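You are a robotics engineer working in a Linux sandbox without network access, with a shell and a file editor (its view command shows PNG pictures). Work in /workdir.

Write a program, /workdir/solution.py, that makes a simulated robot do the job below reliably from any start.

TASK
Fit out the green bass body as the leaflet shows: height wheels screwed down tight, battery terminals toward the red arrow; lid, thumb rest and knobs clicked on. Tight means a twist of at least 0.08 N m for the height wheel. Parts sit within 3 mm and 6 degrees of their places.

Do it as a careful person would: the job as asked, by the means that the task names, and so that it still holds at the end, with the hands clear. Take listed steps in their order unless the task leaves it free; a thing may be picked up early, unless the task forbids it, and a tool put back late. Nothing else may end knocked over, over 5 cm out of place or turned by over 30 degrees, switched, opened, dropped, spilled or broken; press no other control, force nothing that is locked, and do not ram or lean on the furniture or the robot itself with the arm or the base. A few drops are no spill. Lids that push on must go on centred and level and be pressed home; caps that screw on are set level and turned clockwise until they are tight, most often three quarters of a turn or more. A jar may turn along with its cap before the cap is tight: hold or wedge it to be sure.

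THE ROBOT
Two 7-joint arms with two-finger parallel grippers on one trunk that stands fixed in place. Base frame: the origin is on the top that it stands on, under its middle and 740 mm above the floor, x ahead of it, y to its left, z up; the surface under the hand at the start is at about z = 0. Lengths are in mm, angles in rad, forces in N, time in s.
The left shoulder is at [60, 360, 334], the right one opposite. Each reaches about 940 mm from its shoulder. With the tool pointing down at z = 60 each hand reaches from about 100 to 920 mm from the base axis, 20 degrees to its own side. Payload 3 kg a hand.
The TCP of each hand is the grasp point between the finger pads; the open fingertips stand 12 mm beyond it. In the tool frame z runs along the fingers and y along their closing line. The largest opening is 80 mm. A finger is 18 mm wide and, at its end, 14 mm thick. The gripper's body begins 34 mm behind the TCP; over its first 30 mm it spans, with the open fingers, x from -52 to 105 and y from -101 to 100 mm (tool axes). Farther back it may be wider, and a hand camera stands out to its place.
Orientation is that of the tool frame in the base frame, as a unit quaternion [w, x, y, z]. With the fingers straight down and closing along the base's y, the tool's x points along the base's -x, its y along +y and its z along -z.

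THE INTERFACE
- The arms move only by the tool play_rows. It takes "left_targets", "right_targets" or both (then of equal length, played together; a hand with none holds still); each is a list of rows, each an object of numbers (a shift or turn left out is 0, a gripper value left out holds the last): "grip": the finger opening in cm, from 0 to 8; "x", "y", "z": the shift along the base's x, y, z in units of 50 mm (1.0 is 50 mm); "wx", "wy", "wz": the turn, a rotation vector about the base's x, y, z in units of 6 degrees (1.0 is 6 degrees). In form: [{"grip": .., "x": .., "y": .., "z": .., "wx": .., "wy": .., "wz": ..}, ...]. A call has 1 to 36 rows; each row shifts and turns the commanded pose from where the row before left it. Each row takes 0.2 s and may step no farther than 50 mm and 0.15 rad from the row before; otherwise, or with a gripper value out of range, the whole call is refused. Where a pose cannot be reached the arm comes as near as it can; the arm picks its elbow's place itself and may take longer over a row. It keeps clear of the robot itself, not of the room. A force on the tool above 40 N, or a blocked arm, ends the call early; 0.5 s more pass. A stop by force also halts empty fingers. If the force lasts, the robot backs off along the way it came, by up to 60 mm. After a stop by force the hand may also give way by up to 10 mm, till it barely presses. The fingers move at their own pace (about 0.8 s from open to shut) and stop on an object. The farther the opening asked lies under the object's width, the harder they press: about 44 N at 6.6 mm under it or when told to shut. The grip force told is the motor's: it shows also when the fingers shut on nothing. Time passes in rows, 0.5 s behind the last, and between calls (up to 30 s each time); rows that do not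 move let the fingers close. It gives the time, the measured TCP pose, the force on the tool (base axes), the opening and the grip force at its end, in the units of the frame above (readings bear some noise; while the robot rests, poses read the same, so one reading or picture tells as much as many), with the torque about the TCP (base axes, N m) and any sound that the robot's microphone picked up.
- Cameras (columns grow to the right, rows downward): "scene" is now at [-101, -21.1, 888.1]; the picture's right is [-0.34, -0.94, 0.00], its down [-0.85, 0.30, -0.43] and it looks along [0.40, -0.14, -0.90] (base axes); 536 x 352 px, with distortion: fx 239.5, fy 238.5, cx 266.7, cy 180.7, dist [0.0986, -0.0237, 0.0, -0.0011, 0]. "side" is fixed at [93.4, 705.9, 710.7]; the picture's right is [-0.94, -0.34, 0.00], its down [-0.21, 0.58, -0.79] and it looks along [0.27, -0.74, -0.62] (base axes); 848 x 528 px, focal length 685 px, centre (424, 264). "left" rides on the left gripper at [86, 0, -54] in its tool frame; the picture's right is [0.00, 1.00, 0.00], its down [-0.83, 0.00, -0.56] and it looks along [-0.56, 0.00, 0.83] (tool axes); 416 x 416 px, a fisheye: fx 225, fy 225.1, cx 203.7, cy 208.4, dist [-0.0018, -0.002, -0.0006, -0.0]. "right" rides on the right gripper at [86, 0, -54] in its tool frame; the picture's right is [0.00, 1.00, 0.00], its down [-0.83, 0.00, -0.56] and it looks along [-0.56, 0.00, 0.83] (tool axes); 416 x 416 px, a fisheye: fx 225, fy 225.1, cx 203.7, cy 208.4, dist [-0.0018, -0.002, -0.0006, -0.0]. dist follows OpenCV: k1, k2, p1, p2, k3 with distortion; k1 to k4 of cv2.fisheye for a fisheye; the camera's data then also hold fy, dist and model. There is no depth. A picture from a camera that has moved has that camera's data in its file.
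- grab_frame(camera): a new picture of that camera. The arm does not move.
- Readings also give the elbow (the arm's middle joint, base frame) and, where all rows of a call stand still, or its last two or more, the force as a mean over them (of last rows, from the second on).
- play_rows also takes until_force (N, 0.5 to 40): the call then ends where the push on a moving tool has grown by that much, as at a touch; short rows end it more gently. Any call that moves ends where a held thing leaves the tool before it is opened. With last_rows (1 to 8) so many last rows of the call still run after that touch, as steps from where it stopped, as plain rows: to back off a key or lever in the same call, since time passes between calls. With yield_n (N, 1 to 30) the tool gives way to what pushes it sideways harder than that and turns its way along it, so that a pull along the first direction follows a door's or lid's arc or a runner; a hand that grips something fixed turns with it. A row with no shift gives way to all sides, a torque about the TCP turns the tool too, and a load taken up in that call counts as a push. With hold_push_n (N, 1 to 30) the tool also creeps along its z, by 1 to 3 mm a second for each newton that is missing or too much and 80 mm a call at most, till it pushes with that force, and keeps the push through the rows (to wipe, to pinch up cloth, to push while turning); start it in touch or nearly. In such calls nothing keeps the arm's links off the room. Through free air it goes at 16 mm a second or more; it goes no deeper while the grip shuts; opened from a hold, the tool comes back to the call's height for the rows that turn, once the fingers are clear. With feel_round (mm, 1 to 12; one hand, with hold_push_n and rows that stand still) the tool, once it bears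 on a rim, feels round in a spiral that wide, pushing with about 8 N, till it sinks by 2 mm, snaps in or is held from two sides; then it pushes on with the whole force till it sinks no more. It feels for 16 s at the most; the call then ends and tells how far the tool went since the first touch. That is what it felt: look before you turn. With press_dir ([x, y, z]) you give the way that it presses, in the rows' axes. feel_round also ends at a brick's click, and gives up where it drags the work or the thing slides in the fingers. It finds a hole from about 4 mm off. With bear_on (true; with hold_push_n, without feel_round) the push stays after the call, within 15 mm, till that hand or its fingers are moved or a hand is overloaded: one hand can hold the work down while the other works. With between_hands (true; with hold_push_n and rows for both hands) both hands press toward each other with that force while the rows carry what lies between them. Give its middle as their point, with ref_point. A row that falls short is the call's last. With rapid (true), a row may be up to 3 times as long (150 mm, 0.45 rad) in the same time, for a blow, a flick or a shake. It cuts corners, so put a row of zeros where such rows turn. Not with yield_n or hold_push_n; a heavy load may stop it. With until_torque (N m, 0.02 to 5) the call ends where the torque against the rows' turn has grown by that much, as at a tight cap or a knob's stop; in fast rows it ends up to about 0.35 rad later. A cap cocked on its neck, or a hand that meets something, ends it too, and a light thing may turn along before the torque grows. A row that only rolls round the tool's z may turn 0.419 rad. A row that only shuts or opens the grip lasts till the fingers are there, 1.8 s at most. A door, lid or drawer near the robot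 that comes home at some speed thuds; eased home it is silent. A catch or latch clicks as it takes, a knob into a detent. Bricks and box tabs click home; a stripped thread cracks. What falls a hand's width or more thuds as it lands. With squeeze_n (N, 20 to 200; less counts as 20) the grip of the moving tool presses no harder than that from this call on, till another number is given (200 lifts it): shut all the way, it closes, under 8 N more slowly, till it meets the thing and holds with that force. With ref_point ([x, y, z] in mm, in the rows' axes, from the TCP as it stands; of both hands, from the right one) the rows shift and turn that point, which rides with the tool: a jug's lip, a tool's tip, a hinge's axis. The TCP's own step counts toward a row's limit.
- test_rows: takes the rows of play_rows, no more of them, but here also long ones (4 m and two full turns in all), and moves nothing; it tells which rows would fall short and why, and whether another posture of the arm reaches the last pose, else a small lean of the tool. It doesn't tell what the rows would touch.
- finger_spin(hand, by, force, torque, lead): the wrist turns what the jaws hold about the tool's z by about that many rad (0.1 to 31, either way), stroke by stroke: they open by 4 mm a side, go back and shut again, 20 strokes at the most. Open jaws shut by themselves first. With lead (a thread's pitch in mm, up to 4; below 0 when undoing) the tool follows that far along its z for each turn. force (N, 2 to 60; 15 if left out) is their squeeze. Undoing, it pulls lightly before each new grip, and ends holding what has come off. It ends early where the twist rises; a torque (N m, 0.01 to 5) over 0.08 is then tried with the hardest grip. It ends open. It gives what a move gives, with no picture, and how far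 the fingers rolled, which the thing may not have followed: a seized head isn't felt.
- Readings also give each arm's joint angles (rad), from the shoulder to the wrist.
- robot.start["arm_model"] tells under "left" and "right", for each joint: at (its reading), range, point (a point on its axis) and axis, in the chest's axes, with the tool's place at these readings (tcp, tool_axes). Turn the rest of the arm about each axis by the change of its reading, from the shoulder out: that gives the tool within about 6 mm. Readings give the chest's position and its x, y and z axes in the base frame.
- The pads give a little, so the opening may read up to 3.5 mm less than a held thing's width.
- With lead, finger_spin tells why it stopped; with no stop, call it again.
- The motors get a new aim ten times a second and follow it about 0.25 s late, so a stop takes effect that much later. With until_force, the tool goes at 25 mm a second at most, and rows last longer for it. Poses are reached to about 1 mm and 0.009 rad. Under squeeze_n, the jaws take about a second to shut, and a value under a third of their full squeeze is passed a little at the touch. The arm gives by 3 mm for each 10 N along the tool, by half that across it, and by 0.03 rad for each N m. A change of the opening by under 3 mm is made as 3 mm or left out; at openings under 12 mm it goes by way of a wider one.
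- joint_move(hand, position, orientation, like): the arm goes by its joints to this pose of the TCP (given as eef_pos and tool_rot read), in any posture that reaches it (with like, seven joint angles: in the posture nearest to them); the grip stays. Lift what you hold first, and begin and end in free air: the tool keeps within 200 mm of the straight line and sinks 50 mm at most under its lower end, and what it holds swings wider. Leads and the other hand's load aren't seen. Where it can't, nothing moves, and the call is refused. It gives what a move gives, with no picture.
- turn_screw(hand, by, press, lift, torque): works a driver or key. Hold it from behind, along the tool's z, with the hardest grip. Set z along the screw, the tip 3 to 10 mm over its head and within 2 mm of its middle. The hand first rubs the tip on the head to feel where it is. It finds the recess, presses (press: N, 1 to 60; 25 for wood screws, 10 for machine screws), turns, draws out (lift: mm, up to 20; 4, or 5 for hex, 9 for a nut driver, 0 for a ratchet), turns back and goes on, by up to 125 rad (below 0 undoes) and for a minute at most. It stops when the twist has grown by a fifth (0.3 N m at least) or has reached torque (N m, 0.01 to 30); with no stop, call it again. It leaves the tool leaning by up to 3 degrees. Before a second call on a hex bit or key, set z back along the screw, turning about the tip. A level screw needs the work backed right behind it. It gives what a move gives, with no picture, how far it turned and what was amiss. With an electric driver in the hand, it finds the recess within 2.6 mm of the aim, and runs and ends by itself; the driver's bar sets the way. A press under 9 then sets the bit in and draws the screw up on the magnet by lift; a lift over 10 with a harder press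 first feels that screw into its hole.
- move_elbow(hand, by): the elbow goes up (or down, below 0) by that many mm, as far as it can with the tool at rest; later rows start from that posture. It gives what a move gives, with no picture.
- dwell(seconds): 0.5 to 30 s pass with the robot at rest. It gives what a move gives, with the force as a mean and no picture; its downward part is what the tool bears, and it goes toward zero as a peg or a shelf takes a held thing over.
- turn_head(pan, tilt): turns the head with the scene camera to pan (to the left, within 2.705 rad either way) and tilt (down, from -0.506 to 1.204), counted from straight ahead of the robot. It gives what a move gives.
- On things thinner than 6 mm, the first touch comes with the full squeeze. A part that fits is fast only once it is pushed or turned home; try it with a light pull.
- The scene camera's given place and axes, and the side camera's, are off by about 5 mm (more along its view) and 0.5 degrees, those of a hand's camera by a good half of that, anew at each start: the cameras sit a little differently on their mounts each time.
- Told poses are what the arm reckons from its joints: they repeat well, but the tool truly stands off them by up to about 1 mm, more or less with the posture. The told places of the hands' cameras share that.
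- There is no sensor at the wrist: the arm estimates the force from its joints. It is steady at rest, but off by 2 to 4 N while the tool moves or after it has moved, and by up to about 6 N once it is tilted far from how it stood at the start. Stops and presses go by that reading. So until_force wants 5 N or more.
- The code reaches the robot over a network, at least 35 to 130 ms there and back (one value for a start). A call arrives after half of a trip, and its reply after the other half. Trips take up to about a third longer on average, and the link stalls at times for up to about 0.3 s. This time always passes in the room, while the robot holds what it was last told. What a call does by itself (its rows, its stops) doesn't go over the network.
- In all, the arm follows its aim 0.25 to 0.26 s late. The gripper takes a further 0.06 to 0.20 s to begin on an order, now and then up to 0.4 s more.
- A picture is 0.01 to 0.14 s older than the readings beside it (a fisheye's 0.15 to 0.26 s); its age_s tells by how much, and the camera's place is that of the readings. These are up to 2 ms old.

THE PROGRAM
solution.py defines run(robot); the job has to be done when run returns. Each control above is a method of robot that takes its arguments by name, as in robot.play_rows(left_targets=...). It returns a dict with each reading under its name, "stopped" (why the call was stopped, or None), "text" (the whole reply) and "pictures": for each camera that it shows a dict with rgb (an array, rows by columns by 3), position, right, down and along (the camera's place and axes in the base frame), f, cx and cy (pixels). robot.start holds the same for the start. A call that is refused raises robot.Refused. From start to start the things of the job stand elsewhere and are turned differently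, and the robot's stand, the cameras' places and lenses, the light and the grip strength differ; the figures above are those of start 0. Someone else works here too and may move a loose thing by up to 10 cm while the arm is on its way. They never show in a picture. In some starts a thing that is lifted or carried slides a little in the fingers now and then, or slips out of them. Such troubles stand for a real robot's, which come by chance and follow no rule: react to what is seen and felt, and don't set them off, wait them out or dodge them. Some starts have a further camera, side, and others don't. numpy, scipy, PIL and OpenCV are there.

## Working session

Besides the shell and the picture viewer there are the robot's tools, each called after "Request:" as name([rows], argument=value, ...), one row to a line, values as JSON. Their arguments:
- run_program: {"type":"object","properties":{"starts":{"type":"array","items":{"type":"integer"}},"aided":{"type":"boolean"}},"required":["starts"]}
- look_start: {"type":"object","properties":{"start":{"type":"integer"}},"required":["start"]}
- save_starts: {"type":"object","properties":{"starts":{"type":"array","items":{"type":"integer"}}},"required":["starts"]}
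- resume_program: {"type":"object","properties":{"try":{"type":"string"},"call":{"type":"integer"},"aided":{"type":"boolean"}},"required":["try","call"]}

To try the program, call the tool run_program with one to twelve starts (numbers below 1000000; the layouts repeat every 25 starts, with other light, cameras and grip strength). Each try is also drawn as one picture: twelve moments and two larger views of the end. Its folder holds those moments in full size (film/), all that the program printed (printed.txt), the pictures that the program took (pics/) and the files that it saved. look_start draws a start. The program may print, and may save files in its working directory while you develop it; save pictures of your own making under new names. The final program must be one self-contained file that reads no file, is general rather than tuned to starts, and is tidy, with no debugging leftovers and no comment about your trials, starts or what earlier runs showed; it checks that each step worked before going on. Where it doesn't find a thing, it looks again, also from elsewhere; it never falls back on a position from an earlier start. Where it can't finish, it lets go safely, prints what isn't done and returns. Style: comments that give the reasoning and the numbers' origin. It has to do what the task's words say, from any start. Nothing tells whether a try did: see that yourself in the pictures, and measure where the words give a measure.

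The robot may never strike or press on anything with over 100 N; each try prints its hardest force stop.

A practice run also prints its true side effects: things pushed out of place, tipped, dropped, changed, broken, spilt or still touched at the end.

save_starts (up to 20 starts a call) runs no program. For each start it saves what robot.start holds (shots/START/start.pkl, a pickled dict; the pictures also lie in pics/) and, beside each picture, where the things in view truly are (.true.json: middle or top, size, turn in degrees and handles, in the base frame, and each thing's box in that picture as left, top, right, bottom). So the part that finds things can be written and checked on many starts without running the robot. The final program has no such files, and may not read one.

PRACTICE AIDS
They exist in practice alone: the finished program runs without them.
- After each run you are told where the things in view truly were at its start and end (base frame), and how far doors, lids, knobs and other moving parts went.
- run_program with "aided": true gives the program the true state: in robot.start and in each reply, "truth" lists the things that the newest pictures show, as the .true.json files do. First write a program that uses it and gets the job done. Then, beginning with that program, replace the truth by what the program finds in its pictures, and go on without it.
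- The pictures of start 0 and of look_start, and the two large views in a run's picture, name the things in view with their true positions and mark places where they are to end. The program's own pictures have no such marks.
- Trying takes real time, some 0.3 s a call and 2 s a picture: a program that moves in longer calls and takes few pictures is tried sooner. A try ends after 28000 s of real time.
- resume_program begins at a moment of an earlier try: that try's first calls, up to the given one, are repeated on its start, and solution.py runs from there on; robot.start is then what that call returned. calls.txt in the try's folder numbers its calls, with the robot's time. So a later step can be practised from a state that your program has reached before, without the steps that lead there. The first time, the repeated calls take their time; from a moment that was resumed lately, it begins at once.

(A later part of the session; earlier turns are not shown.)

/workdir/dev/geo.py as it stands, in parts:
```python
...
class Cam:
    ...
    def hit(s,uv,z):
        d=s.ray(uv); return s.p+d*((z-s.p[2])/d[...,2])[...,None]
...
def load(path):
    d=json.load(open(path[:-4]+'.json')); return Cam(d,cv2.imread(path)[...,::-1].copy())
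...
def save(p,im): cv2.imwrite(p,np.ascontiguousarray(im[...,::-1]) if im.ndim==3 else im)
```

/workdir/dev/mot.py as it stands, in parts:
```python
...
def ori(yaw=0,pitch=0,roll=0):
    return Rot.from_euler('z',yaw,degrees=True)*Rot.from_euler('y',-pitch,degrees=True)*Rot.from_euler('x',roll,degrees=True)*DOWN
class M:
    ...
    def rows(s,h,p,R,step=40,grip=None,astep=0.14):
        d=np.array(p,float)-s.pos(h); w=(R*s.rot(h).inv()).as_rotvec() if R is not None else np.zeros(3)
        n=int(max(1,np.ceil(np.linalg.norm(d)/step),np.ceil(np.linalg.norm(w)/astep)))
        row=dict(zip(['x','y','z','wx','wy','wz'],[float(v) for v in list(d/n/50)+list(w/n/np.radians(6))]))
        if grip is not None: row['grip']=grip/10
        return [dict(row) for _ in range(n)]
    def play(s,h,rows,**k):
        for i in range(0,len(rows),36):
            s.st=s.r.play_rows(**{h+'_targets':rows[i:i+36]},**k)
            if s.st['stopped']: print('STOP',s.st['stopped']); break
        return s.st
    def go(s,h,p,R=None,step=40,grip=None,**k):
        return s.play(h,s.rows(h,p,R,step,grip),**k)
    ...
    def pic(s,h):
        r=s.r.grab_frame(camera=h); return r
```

View /tmp/l0.png

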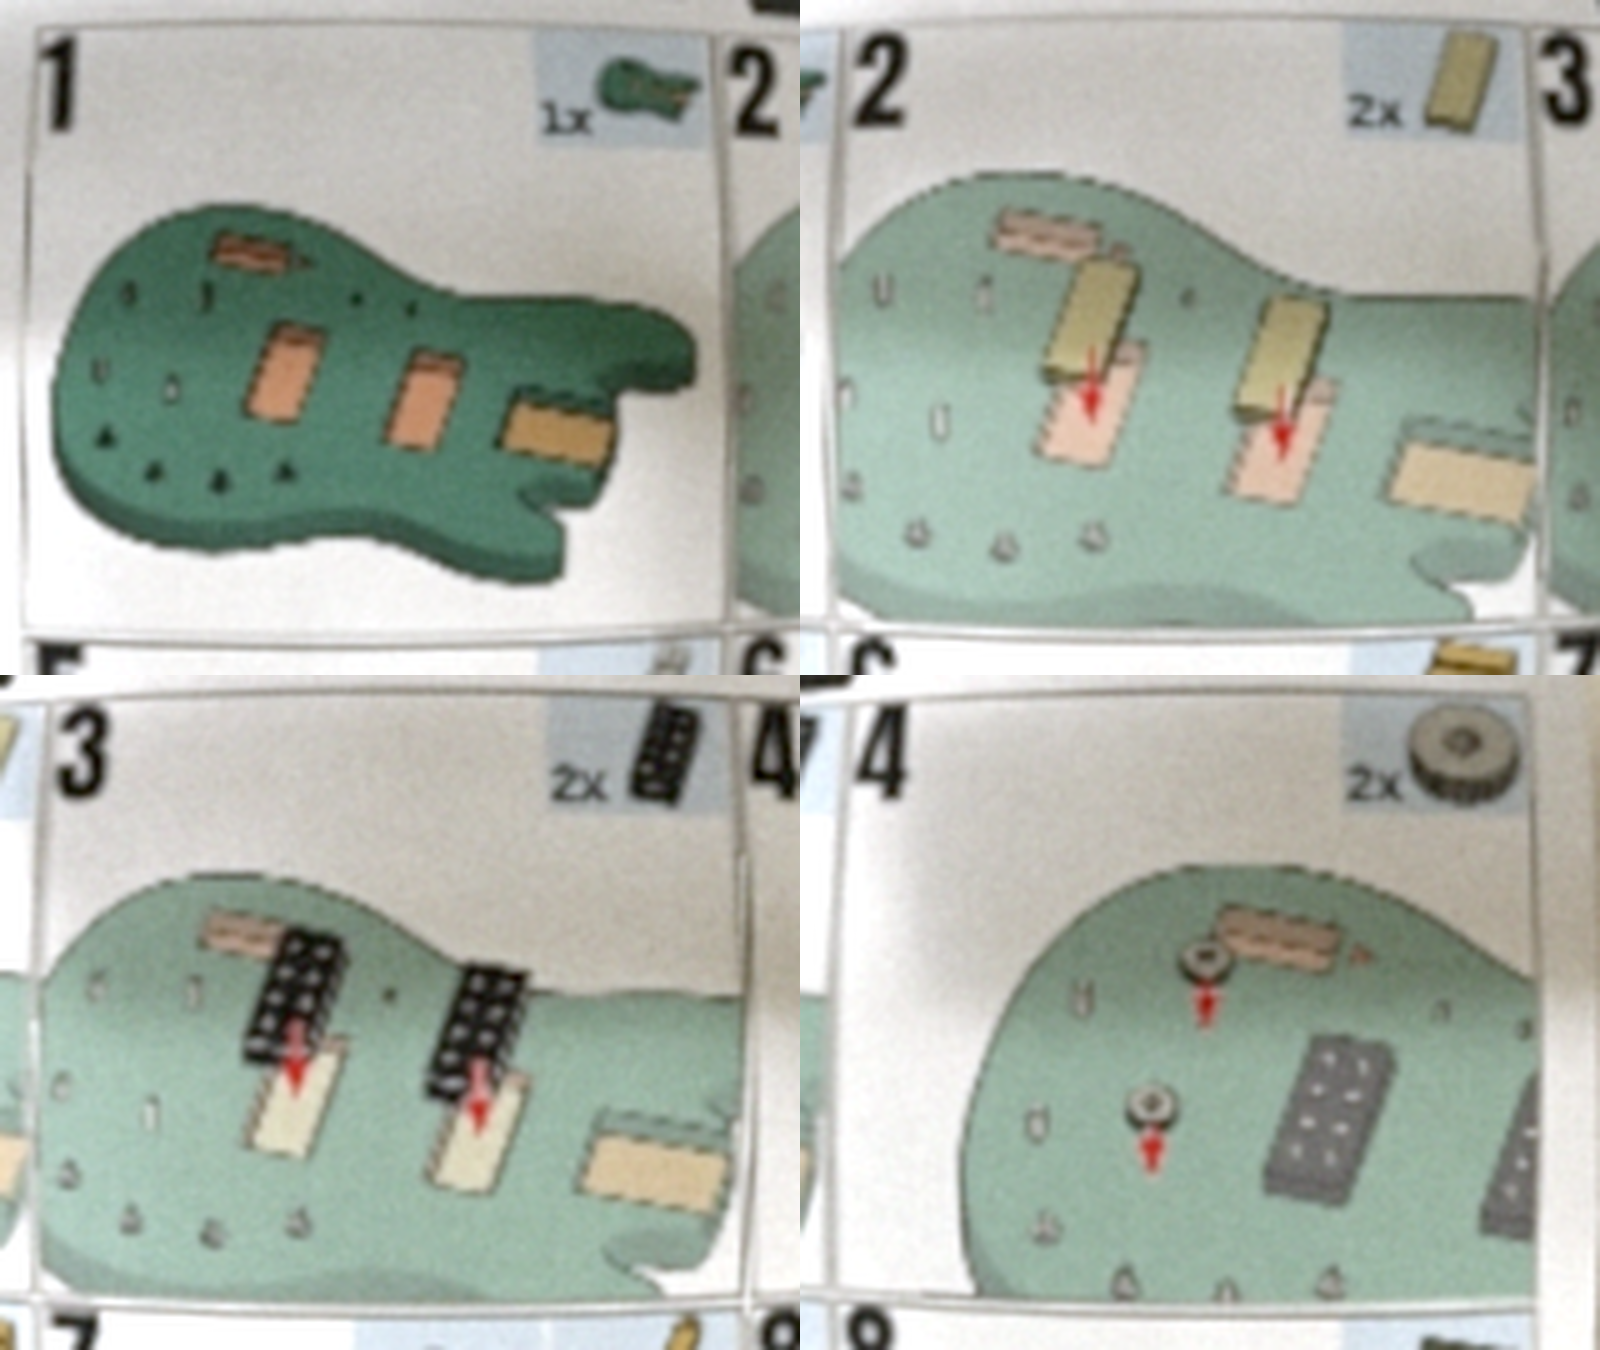

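View /tmp/l1.png

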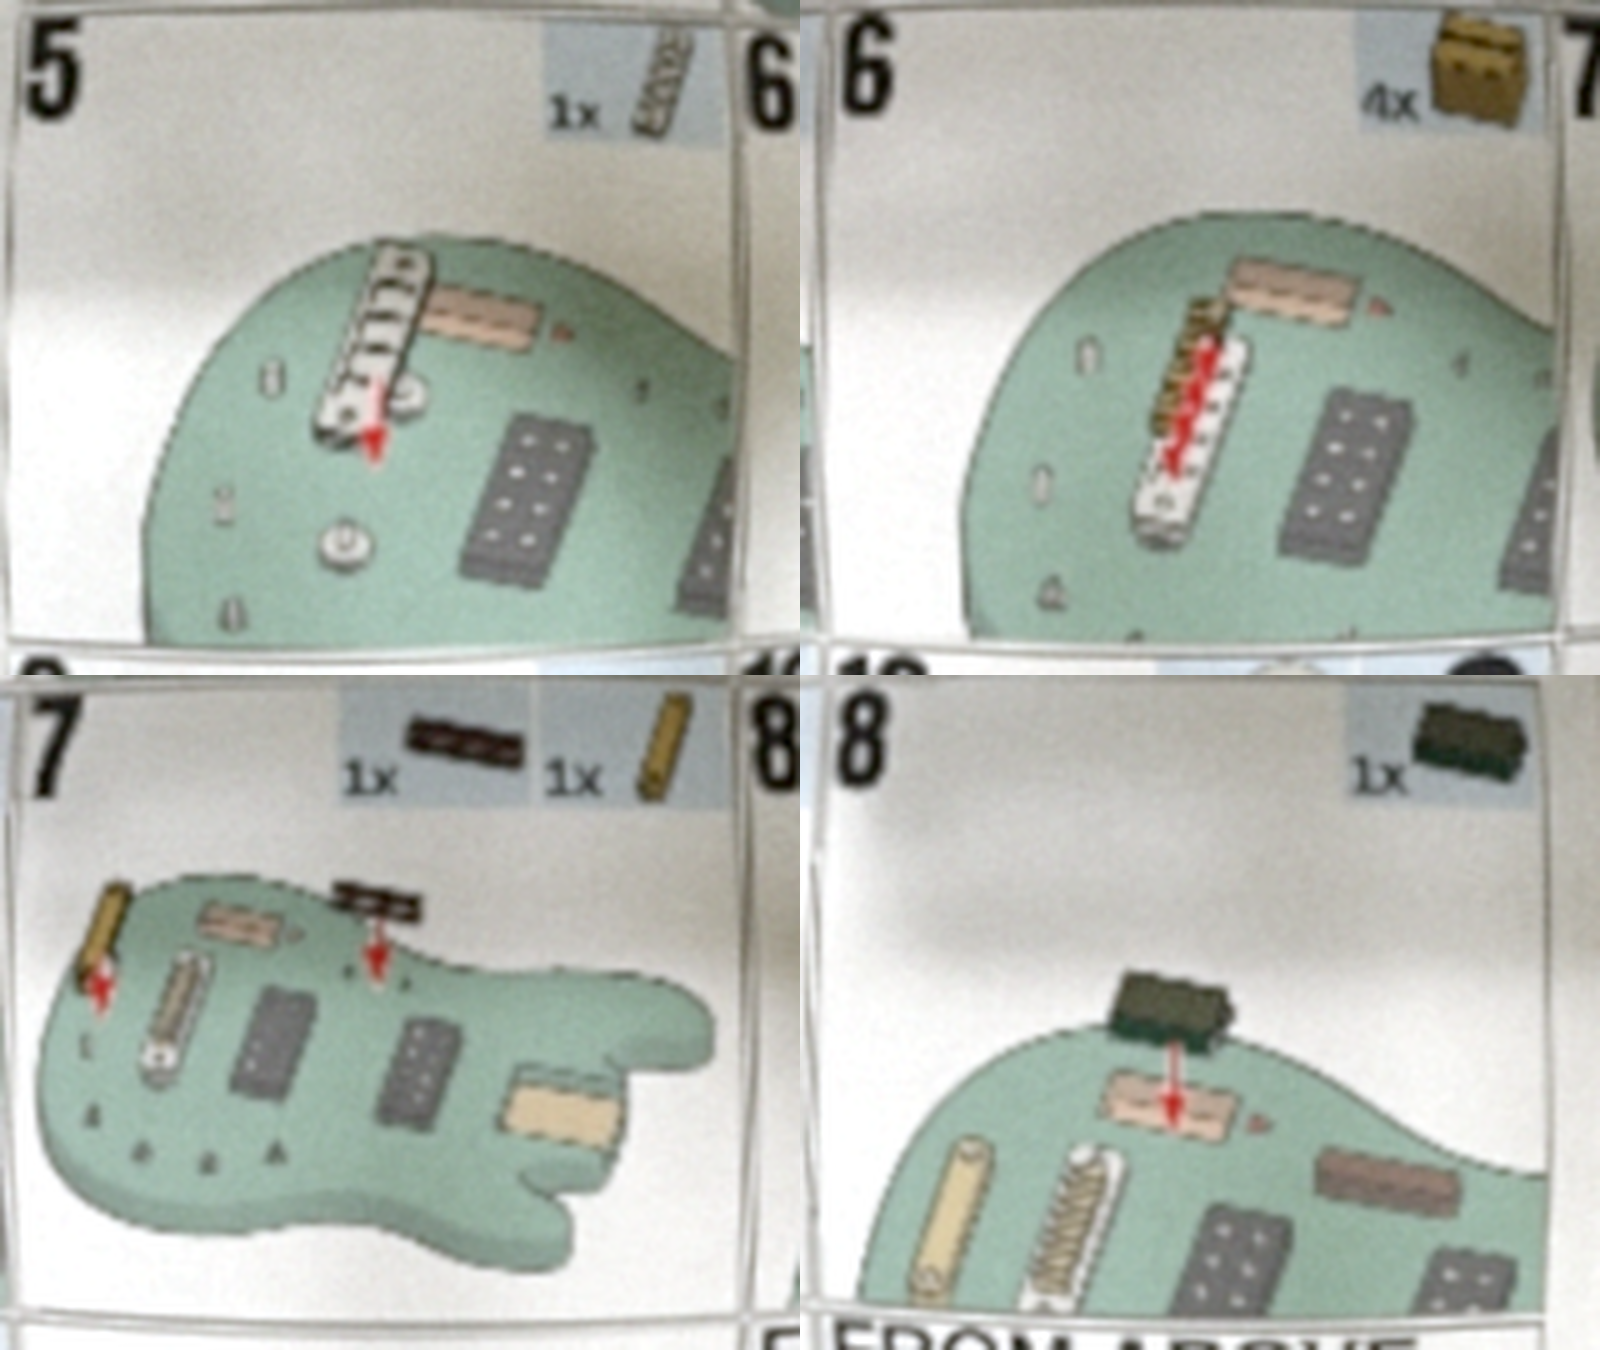

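View /tmp/l2.png

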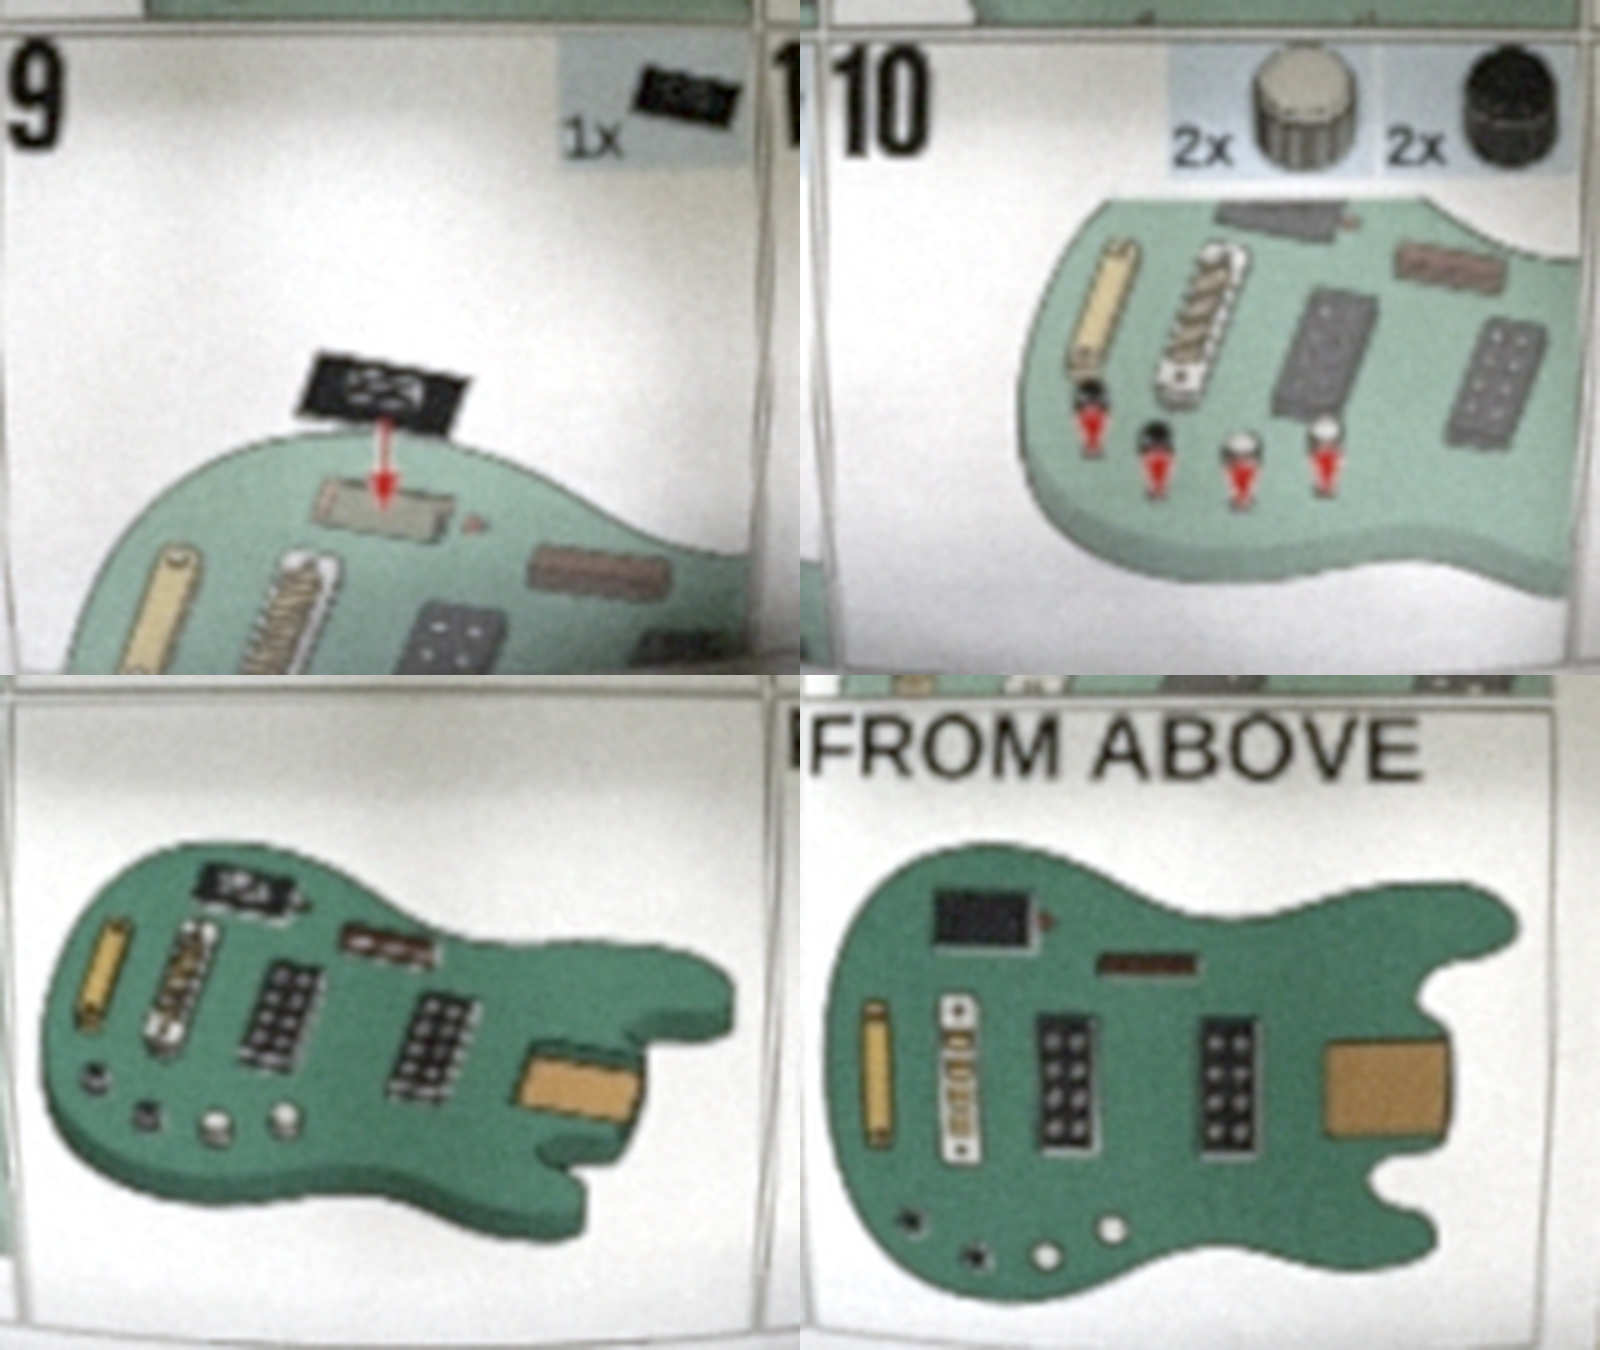

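View /tmp/a.png

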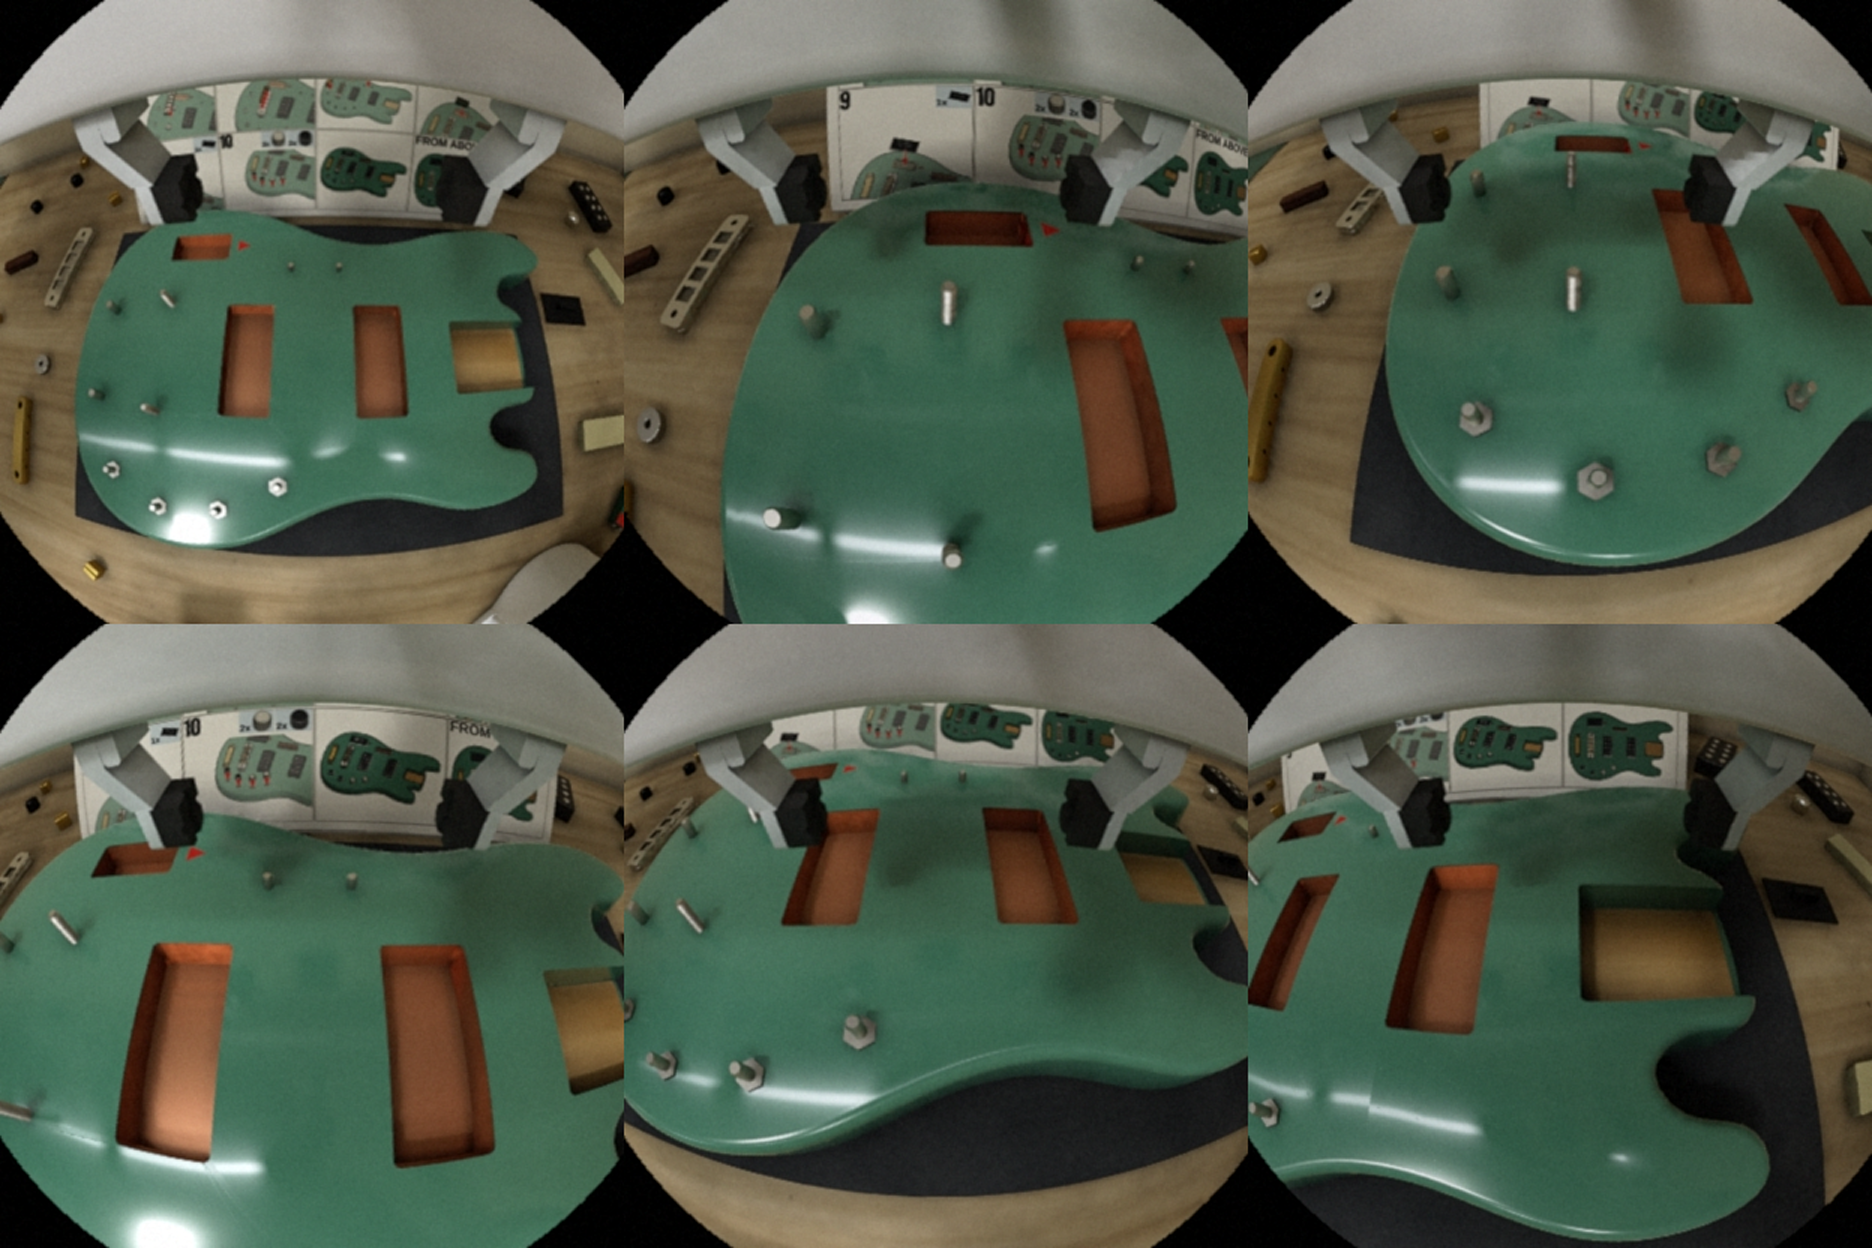

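```bash
cd /workdir/dev; python3 -c "
from geo import *
b=load('../shots/1/pics/000_side.png')
for uv in [(210+960/3,30+122/3),(210+1220/3,30+216/3),(210+25/3,30+668/3)]: print(b.hit(np.array(uv),9))
"; cd ..; cat > solution.py <<'E'
import sys,os,time
sys.path.insert(0,'/workdir/dev')
import numpy as np
from mot import *
def run(robot):
    m=M(robot)
    def views(h,x,y,yaws,z=45):
        for yaw in yaws:
            R=ori(yaw)
            d=np.array([np.cos(np.radians(yaw)),np.sin(np.radians(yaw))])
            p=np.array([x,y])+d*25
            m.go(h,[p[0],p[1],z],R); m.pic(h)
    m.go('left',[441,179,120],ori())
    views('left',441,179,[0,-60])
    m.go('left',[317,180,100],ori())
    views('left',317,180,[0],35)
    m.go('left',[369,303,60],ori())
    views('left',369,303,[19,64,109],35)
    views('left',455,289,[15,-75],40)
    m.go('left',[560,315,80],ori())
    views('left',560,315,[0],40)
    m.go('left',[300,195,120],ori())
    views('left',226,195,[-86],60)
    # fingers
    m.go('left',[440,380,100],ori())
    for g in (80,60,40,30,20,10,0):
        m.go('left',[440,380,50],ori(),grip=g)
        m.play('left',[{'grip':g/10}])
        m.pic('left')
        s=m.go('left',[440,380,-10],ori(),step=5,until_force=6)
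        print(g,s['left_gripper_width'],s['left_eef_pos'],s['left_wrist_force'],s['stopped'])
        print(s['text'][:400])
        s=robot.dwell(seconds=0.5); print(s['left_eef_pos'],s['left_wrist_force'])
    m.go('left',[440,380,200],ori(),grip=80)
    m.go('right',[400,-130,361],ori())
    m.go('right',[386,-480,300],ori())
    m.go('right',[386,-440,90],ori())
    views('right',386,-410,[0,86],50)
    m.go('right',[434,-517,90],ori())
    views('right',434,-517,[-62,28],50)
    m.go('right',[557,-544,90],ori())
    views('right',557,-544,[7],50)
    m.go('right',[400,-560,120],ori())
    m.pic('right')
    m.go('right',[300,-560,120],ori(-90))
    m.pic('right')
    print(robot.test_rows(right_targets=m.rows('right',[143,-466,60],ori(-90)))['text'])
E
```

```text
[ 522.49625591 -478.34211329    9.        ]
[ 358.60060545 -570.95292369    9.        ]
[603.51275806 245.29252431   9.        ]
```

Request:
run_program(starts=[1])

```text
start 1: the program ran to its end; ended at 103 s after 82 calls; force stops 3, the hardest at 40 N; side effects: none; picture: runs/004_start1/film.png
truly, at the start (base frame, mm): pickup pad middle [239.0, -439.0, 6.0], turned -4.0 degrees; soapbar pickup middle [598.0, -404.0, 10.0], turned -120.0 degrees; pickup pad middle [434.0, -517.0, 6.0], turned -62.0 degrees; soapbar pickup middle [557.0, -544.0, 10.0], turned 97.0 degrees; bridge bar middle [441.0, 179.0, 6.0], turned 79.0 degrees; saddle middle [644.0, 250.0, 8.0], turned -163.0 degrees; saddle middle [544.0, 142.0, 8.0], turned 128.0 degrees; saddle middle [113.0, 83.0, 8.0], turned -119.0 degrees; saddle middle [369.0, 303.0, 8.0], turned 109.0 degrees; tailpiece middle [226.0, 195.0, 7.0], turned -86.0 degrees; nine-volt battery middle [143.0, -466.0, 9.0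], turned 141.0 degrees; height wheel middle [63.0, -55.0, 4.0], turned 109.0 degrees; height wheel middle [317.0, 180.0, 4.0], turned 73.0 degrees; battery lid middle [386.0, -410.0, 7.0], turned 86.0 degrees; wooden thumb rest middle [455.0, 289.0, 8.0], turned -75.0 degrees; black knurled knob middle [560.0, 315.0, 9.0], turned 101.0 degrees
truly, at the end (base frame, mm): pickup pad middle [239.0, -439.0, 6.0], turned -4.0 degrees; soapbar pickup middle [598.0, -404.0, 10.0], turned -120.0 degrees; pickup pad middle [434.0, -517.0, 6.0], turned -62.0 degrees; soapbar pickup middle [557.0, -544.0, 10.0], turned 97.0 degrees; bridge bar middle [441.0, 179.0, 6.0], turned 79.0 degrees; saddle middle [644.0, 250.0, 8.0], turned -163.0 degrees; saddle middle [544.0, 142.0, 8.0], turned 128.0 degrees; saddle middle [113.0, 83.0, 8.0], turned -119.0 degrees; saddle middle [369.0, 303.0, 8.0], turned 109.0 degrees; tailpiece middle [226.0, 195.0, 7.0], turned -86.0 degrees; nine-volt battery middle [143.0, -466.0, 9.0], turned 141.0 degrees; height wheel middle [63.0, -55.0, 4.0], turned 109.0 degrees; height wheel middle [317.0, 180.0, 4.0], turned 73.0 degrees; battery lid middle [386.0, -410.0, 7.0], turned 86.0 degrees; wooden thumb rest middle [455.0, 289.0, 8.0], turned -75.0 degrees; black knurled knob middle [560.0, 315.0, 9.0], turned 101.0 degrees
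 12.2] [-2.3, -0.3, 2.5] stopped in row 9 (left hand): the force on the tool passed its limit at 40 N (the readings are from after the stop); the commanded pose is now the measured one
time_s: 62.1
left_eef_pos: [440.1, 380.0, 12.2]
left_tool_rot: [-0.001, 0.001, 1.0, 0.0]
left_wrist_force: [-2.3, -0.3, 2.5]
left_wrist_torque: [-0.04, -0.26, 0.13]
left_gripper_width: 19.9
left_grasp_force: 0.0
left_joint angles: [-1.95, -0.747, 2.189, 2.576, 1.459, 0.592, -1.047]
left_elbow: [215.1, 152.9, 533.0]
right_eef_pos: [633.4, -126.3, 361.1]
right_tool_rot: [0.0, 0.0, 1.0, 0.0]
right_wr
[440.1, 380.0, 12.2] [-2.2, 0.1, 2.0]
STOP stopped in row 10 (left hand): the force on the tool changed by as much as was asked; the commanded pose now lies on the row's line, as far along as the tool got
10 9.9 [440.0, 379.8, 12.4] [-0.6, 0.6, 1.1] stopped in row 10 (left hand): the force on the tool changed by as much as was asked; the commanded pose now lies on the row's line, as far along as the tool got
time_s: 68.1
left_eef_pos: [440.0, 379.8, 12.4]
left_tool_rot: [-0.001, 0.001, 1.0, 0.0]
left_wrist_force: [-0.6, 0.6, 1.1]
left_wrist_torque: [-0.1, 0.01, 0.09]
left_gripper_width: 9.9
left_grasp_force: 0.0
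left_joint angles: [-1.944, -0.752, 2.185, 2.576, 1.463, 0.597, -1.047]
left_elbow: [213.8, 151.1, 531.9]
right_eef_pos: [633.4, -126.3, 361.0]
right_tool_rot: [0.0, 0.0, 1.0, 0.0]
right_wrist
[439.9, 379.8, 12.4] [-0.7, 1.1, 0.7]
STOP stopped in row 9 (left hand): the force on the tool changed by as much as was asked; the commanded pose now lies on the row's line, as far along as the tool got
0 0.0 [440.5, 379.9, 12.4] [-3.8, -0.3, 3.2] stopped in row 9 (left hand): the force on the tool changed by as much as was asked; the commanded pose now lies on the row's line, as far along as the tool got
time_s: 74.0
left_eef_pos: [440.5, 379.9, 12.4]
left_tool_rot: [0.0, 0.0, 1.0, 0.0]
left_wrist_force: [-3.8, -0.3, 3.2]
left_wrist_torque: [0.08, -0.27, -0.02]
left_gripper_width: 0.0
left_grasp_force: 24.7
left_joint angles: [-1.941, -0.757, 2.182, 2.574, 1.468, 0.6, -1.049]
left_elbow: [214.0, 150.2, 531.1]
right_eef_pos: [633.4, -126.2, 361.1]
right_tool_rot: [0.0, 0.0, 1.0, 0.0]
right_wrist_fo
[440.5, 379.9, 12.4] [-2.6, 0.4, 0.8]
right hand would fall short: row 2, 3, 4, 5 (row 2: joint 4 at its end (1 is at the shoulder); short by 17.0 mm and 0.0 rad; no clear posture reaches the last pose from here; it does with the tool turned by [0.367, 0.367, 0.0] rad about the base axes)
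```

```bash
cd /workdir; grep -E "^[0-9]+ [0-9]|^\[|STOP" runs/004_start1/printed.txt | cut -c1-220; cd dev; python3 -c "
from geo import *
import glob
fs=sorted(glob.glob('../runs/004_start1/pics/*left.png'))[1:]
print(len(fs))
ims=[load(f).rgb[::-1,::-1] for f in fs]
def crop(im): return cv2.resize((255*(im[80:330,70:350]/255.)**0.7).astype(np.uint8),None,fx=2,fy=2,interpolation=cv2.INTER_CUBIC)
c=[crop(i) for i in ims]
save('/tmp/a.png',np.vstack([np.hstack(c[i*3:i*3+3]) for i in range(3)]))
fs=sorted(glob.glob('../runs/004_start1/pics/*right.png'))[1:]
ims2=[load(f).rgb[::-1,::-1] for f in fs]
d=[crop(i) for i in ims2]
c=[c[9],c[10],c[13],c[16]]+d[:5]
save('/tmp/b.png',np.vstack([np.hstack(c[i*3:i*3+3]) for i in range(3)]))
"
```

```text
STOP stopped in row 10 (left hand): the force on the tool passed its limit at 40 N (the readings are from after the stop); the commanded pose is now the measured one
80 80.0 [439.6, 379.7, 12.5] [-1.5, 0.0, 0.1] stopped in row 10 (left hand): the force on the tool passed its limit at 40 N (the readings are from after the stop); the commanded pose is now the measured one
[439.5, 379.7, 12.6] [-1.5, 0.0, 0.2]
STOP stopped in row 9 (left hand): the force on the tool passed its limit at 40 N (the readings are from after the stop); the commanded pose is now the measured one
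60 60.0 [440.1, 380.0, 12.4] [-0.9, -0.7, -0.3] stopped in row 9 (left hand): the force on the tool passed its limit at 40 N (the readings are from after the stop); the commanded pose is now the measured one
[440.2, 380.0, 12.3] [-1.5, -0.6, 0.2]
STOP stopped in row 10 (left hand): the force on the tool changed by as much as was asked; the commanded pose now lies on the row's line, as far along as the tool got
40 39.9 [440.0, 380.3, 12.3] [-1.0, 1.3, 3.3] stopped in row 10 (left hand): the force on the tool changed by as much as was asked; the commanded pose now lies on the row's line, as far along as the tool got
[440.0, 380.3, 12.4] [-0.9, 1.8, 2.4]
STOP stopped in row 9 (left hand): the force on the tool changed by as much as was asked; the commanded pose now lies on the row's line, as far along as the tool got
30 30.0 [439.6, 379.6, 12.4] [-0.4, -0.6, 1.1] stopped in row 9 (left hand): the force on the tool changed by as much as was asked; the commanded pose now lies on the row's line, as far along as the tool got
[439.7, 379.7, 12.2] [-0.8, -0.4, 1.1]
STOP stopped in row 9 (left hand): the force on the tool passed its limit at 40 N (the readings are from after the stop); the commanded pose is now the measured one
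20 19.9 [440.1, 380.0, 12.2] [-2.3, -0.3, 2.5] stopped in row 9 (left hand): the force on the tool passed its limit at 40 N (the readings are from after the stop); the commanded pose is now the measured one
[440.1, 380.0, 12.2] [-2.2, 0.1, 2.0]
STOP stopped in row 10 (left hand): the force on the tool changed by as much as was asked; the commanded pose now lies on the row's line, as far along as the tool got
10 9.9 [440.0, 379.8, 12.4] [-0.6, 0.6, 1.1] stopped in row 10 (left hand): the force on the tool changed by as much as was asked; the commanded pose now lies on the row's line, as far along as the tool got
[439.9, 379.8, 12.4] [-0.7, 1.1, 0.7]
STOP stopped in row 9 (left hand): the force on the tool changed by as much as was asked; the commanded pose now lies on the row's line, as far along as the tool got
0 0.0 [440.5, 379.9, 12.4] [-3.8, -0.3, 3.2] stopped in row 9 (left hand): the force on the tool changed by as much as was asked; the commanded pose now lies on the row's line, as far along as the tool got
[440.5, 379.9, 12.4] [-2.6, 0.4, 0.8]
17
```

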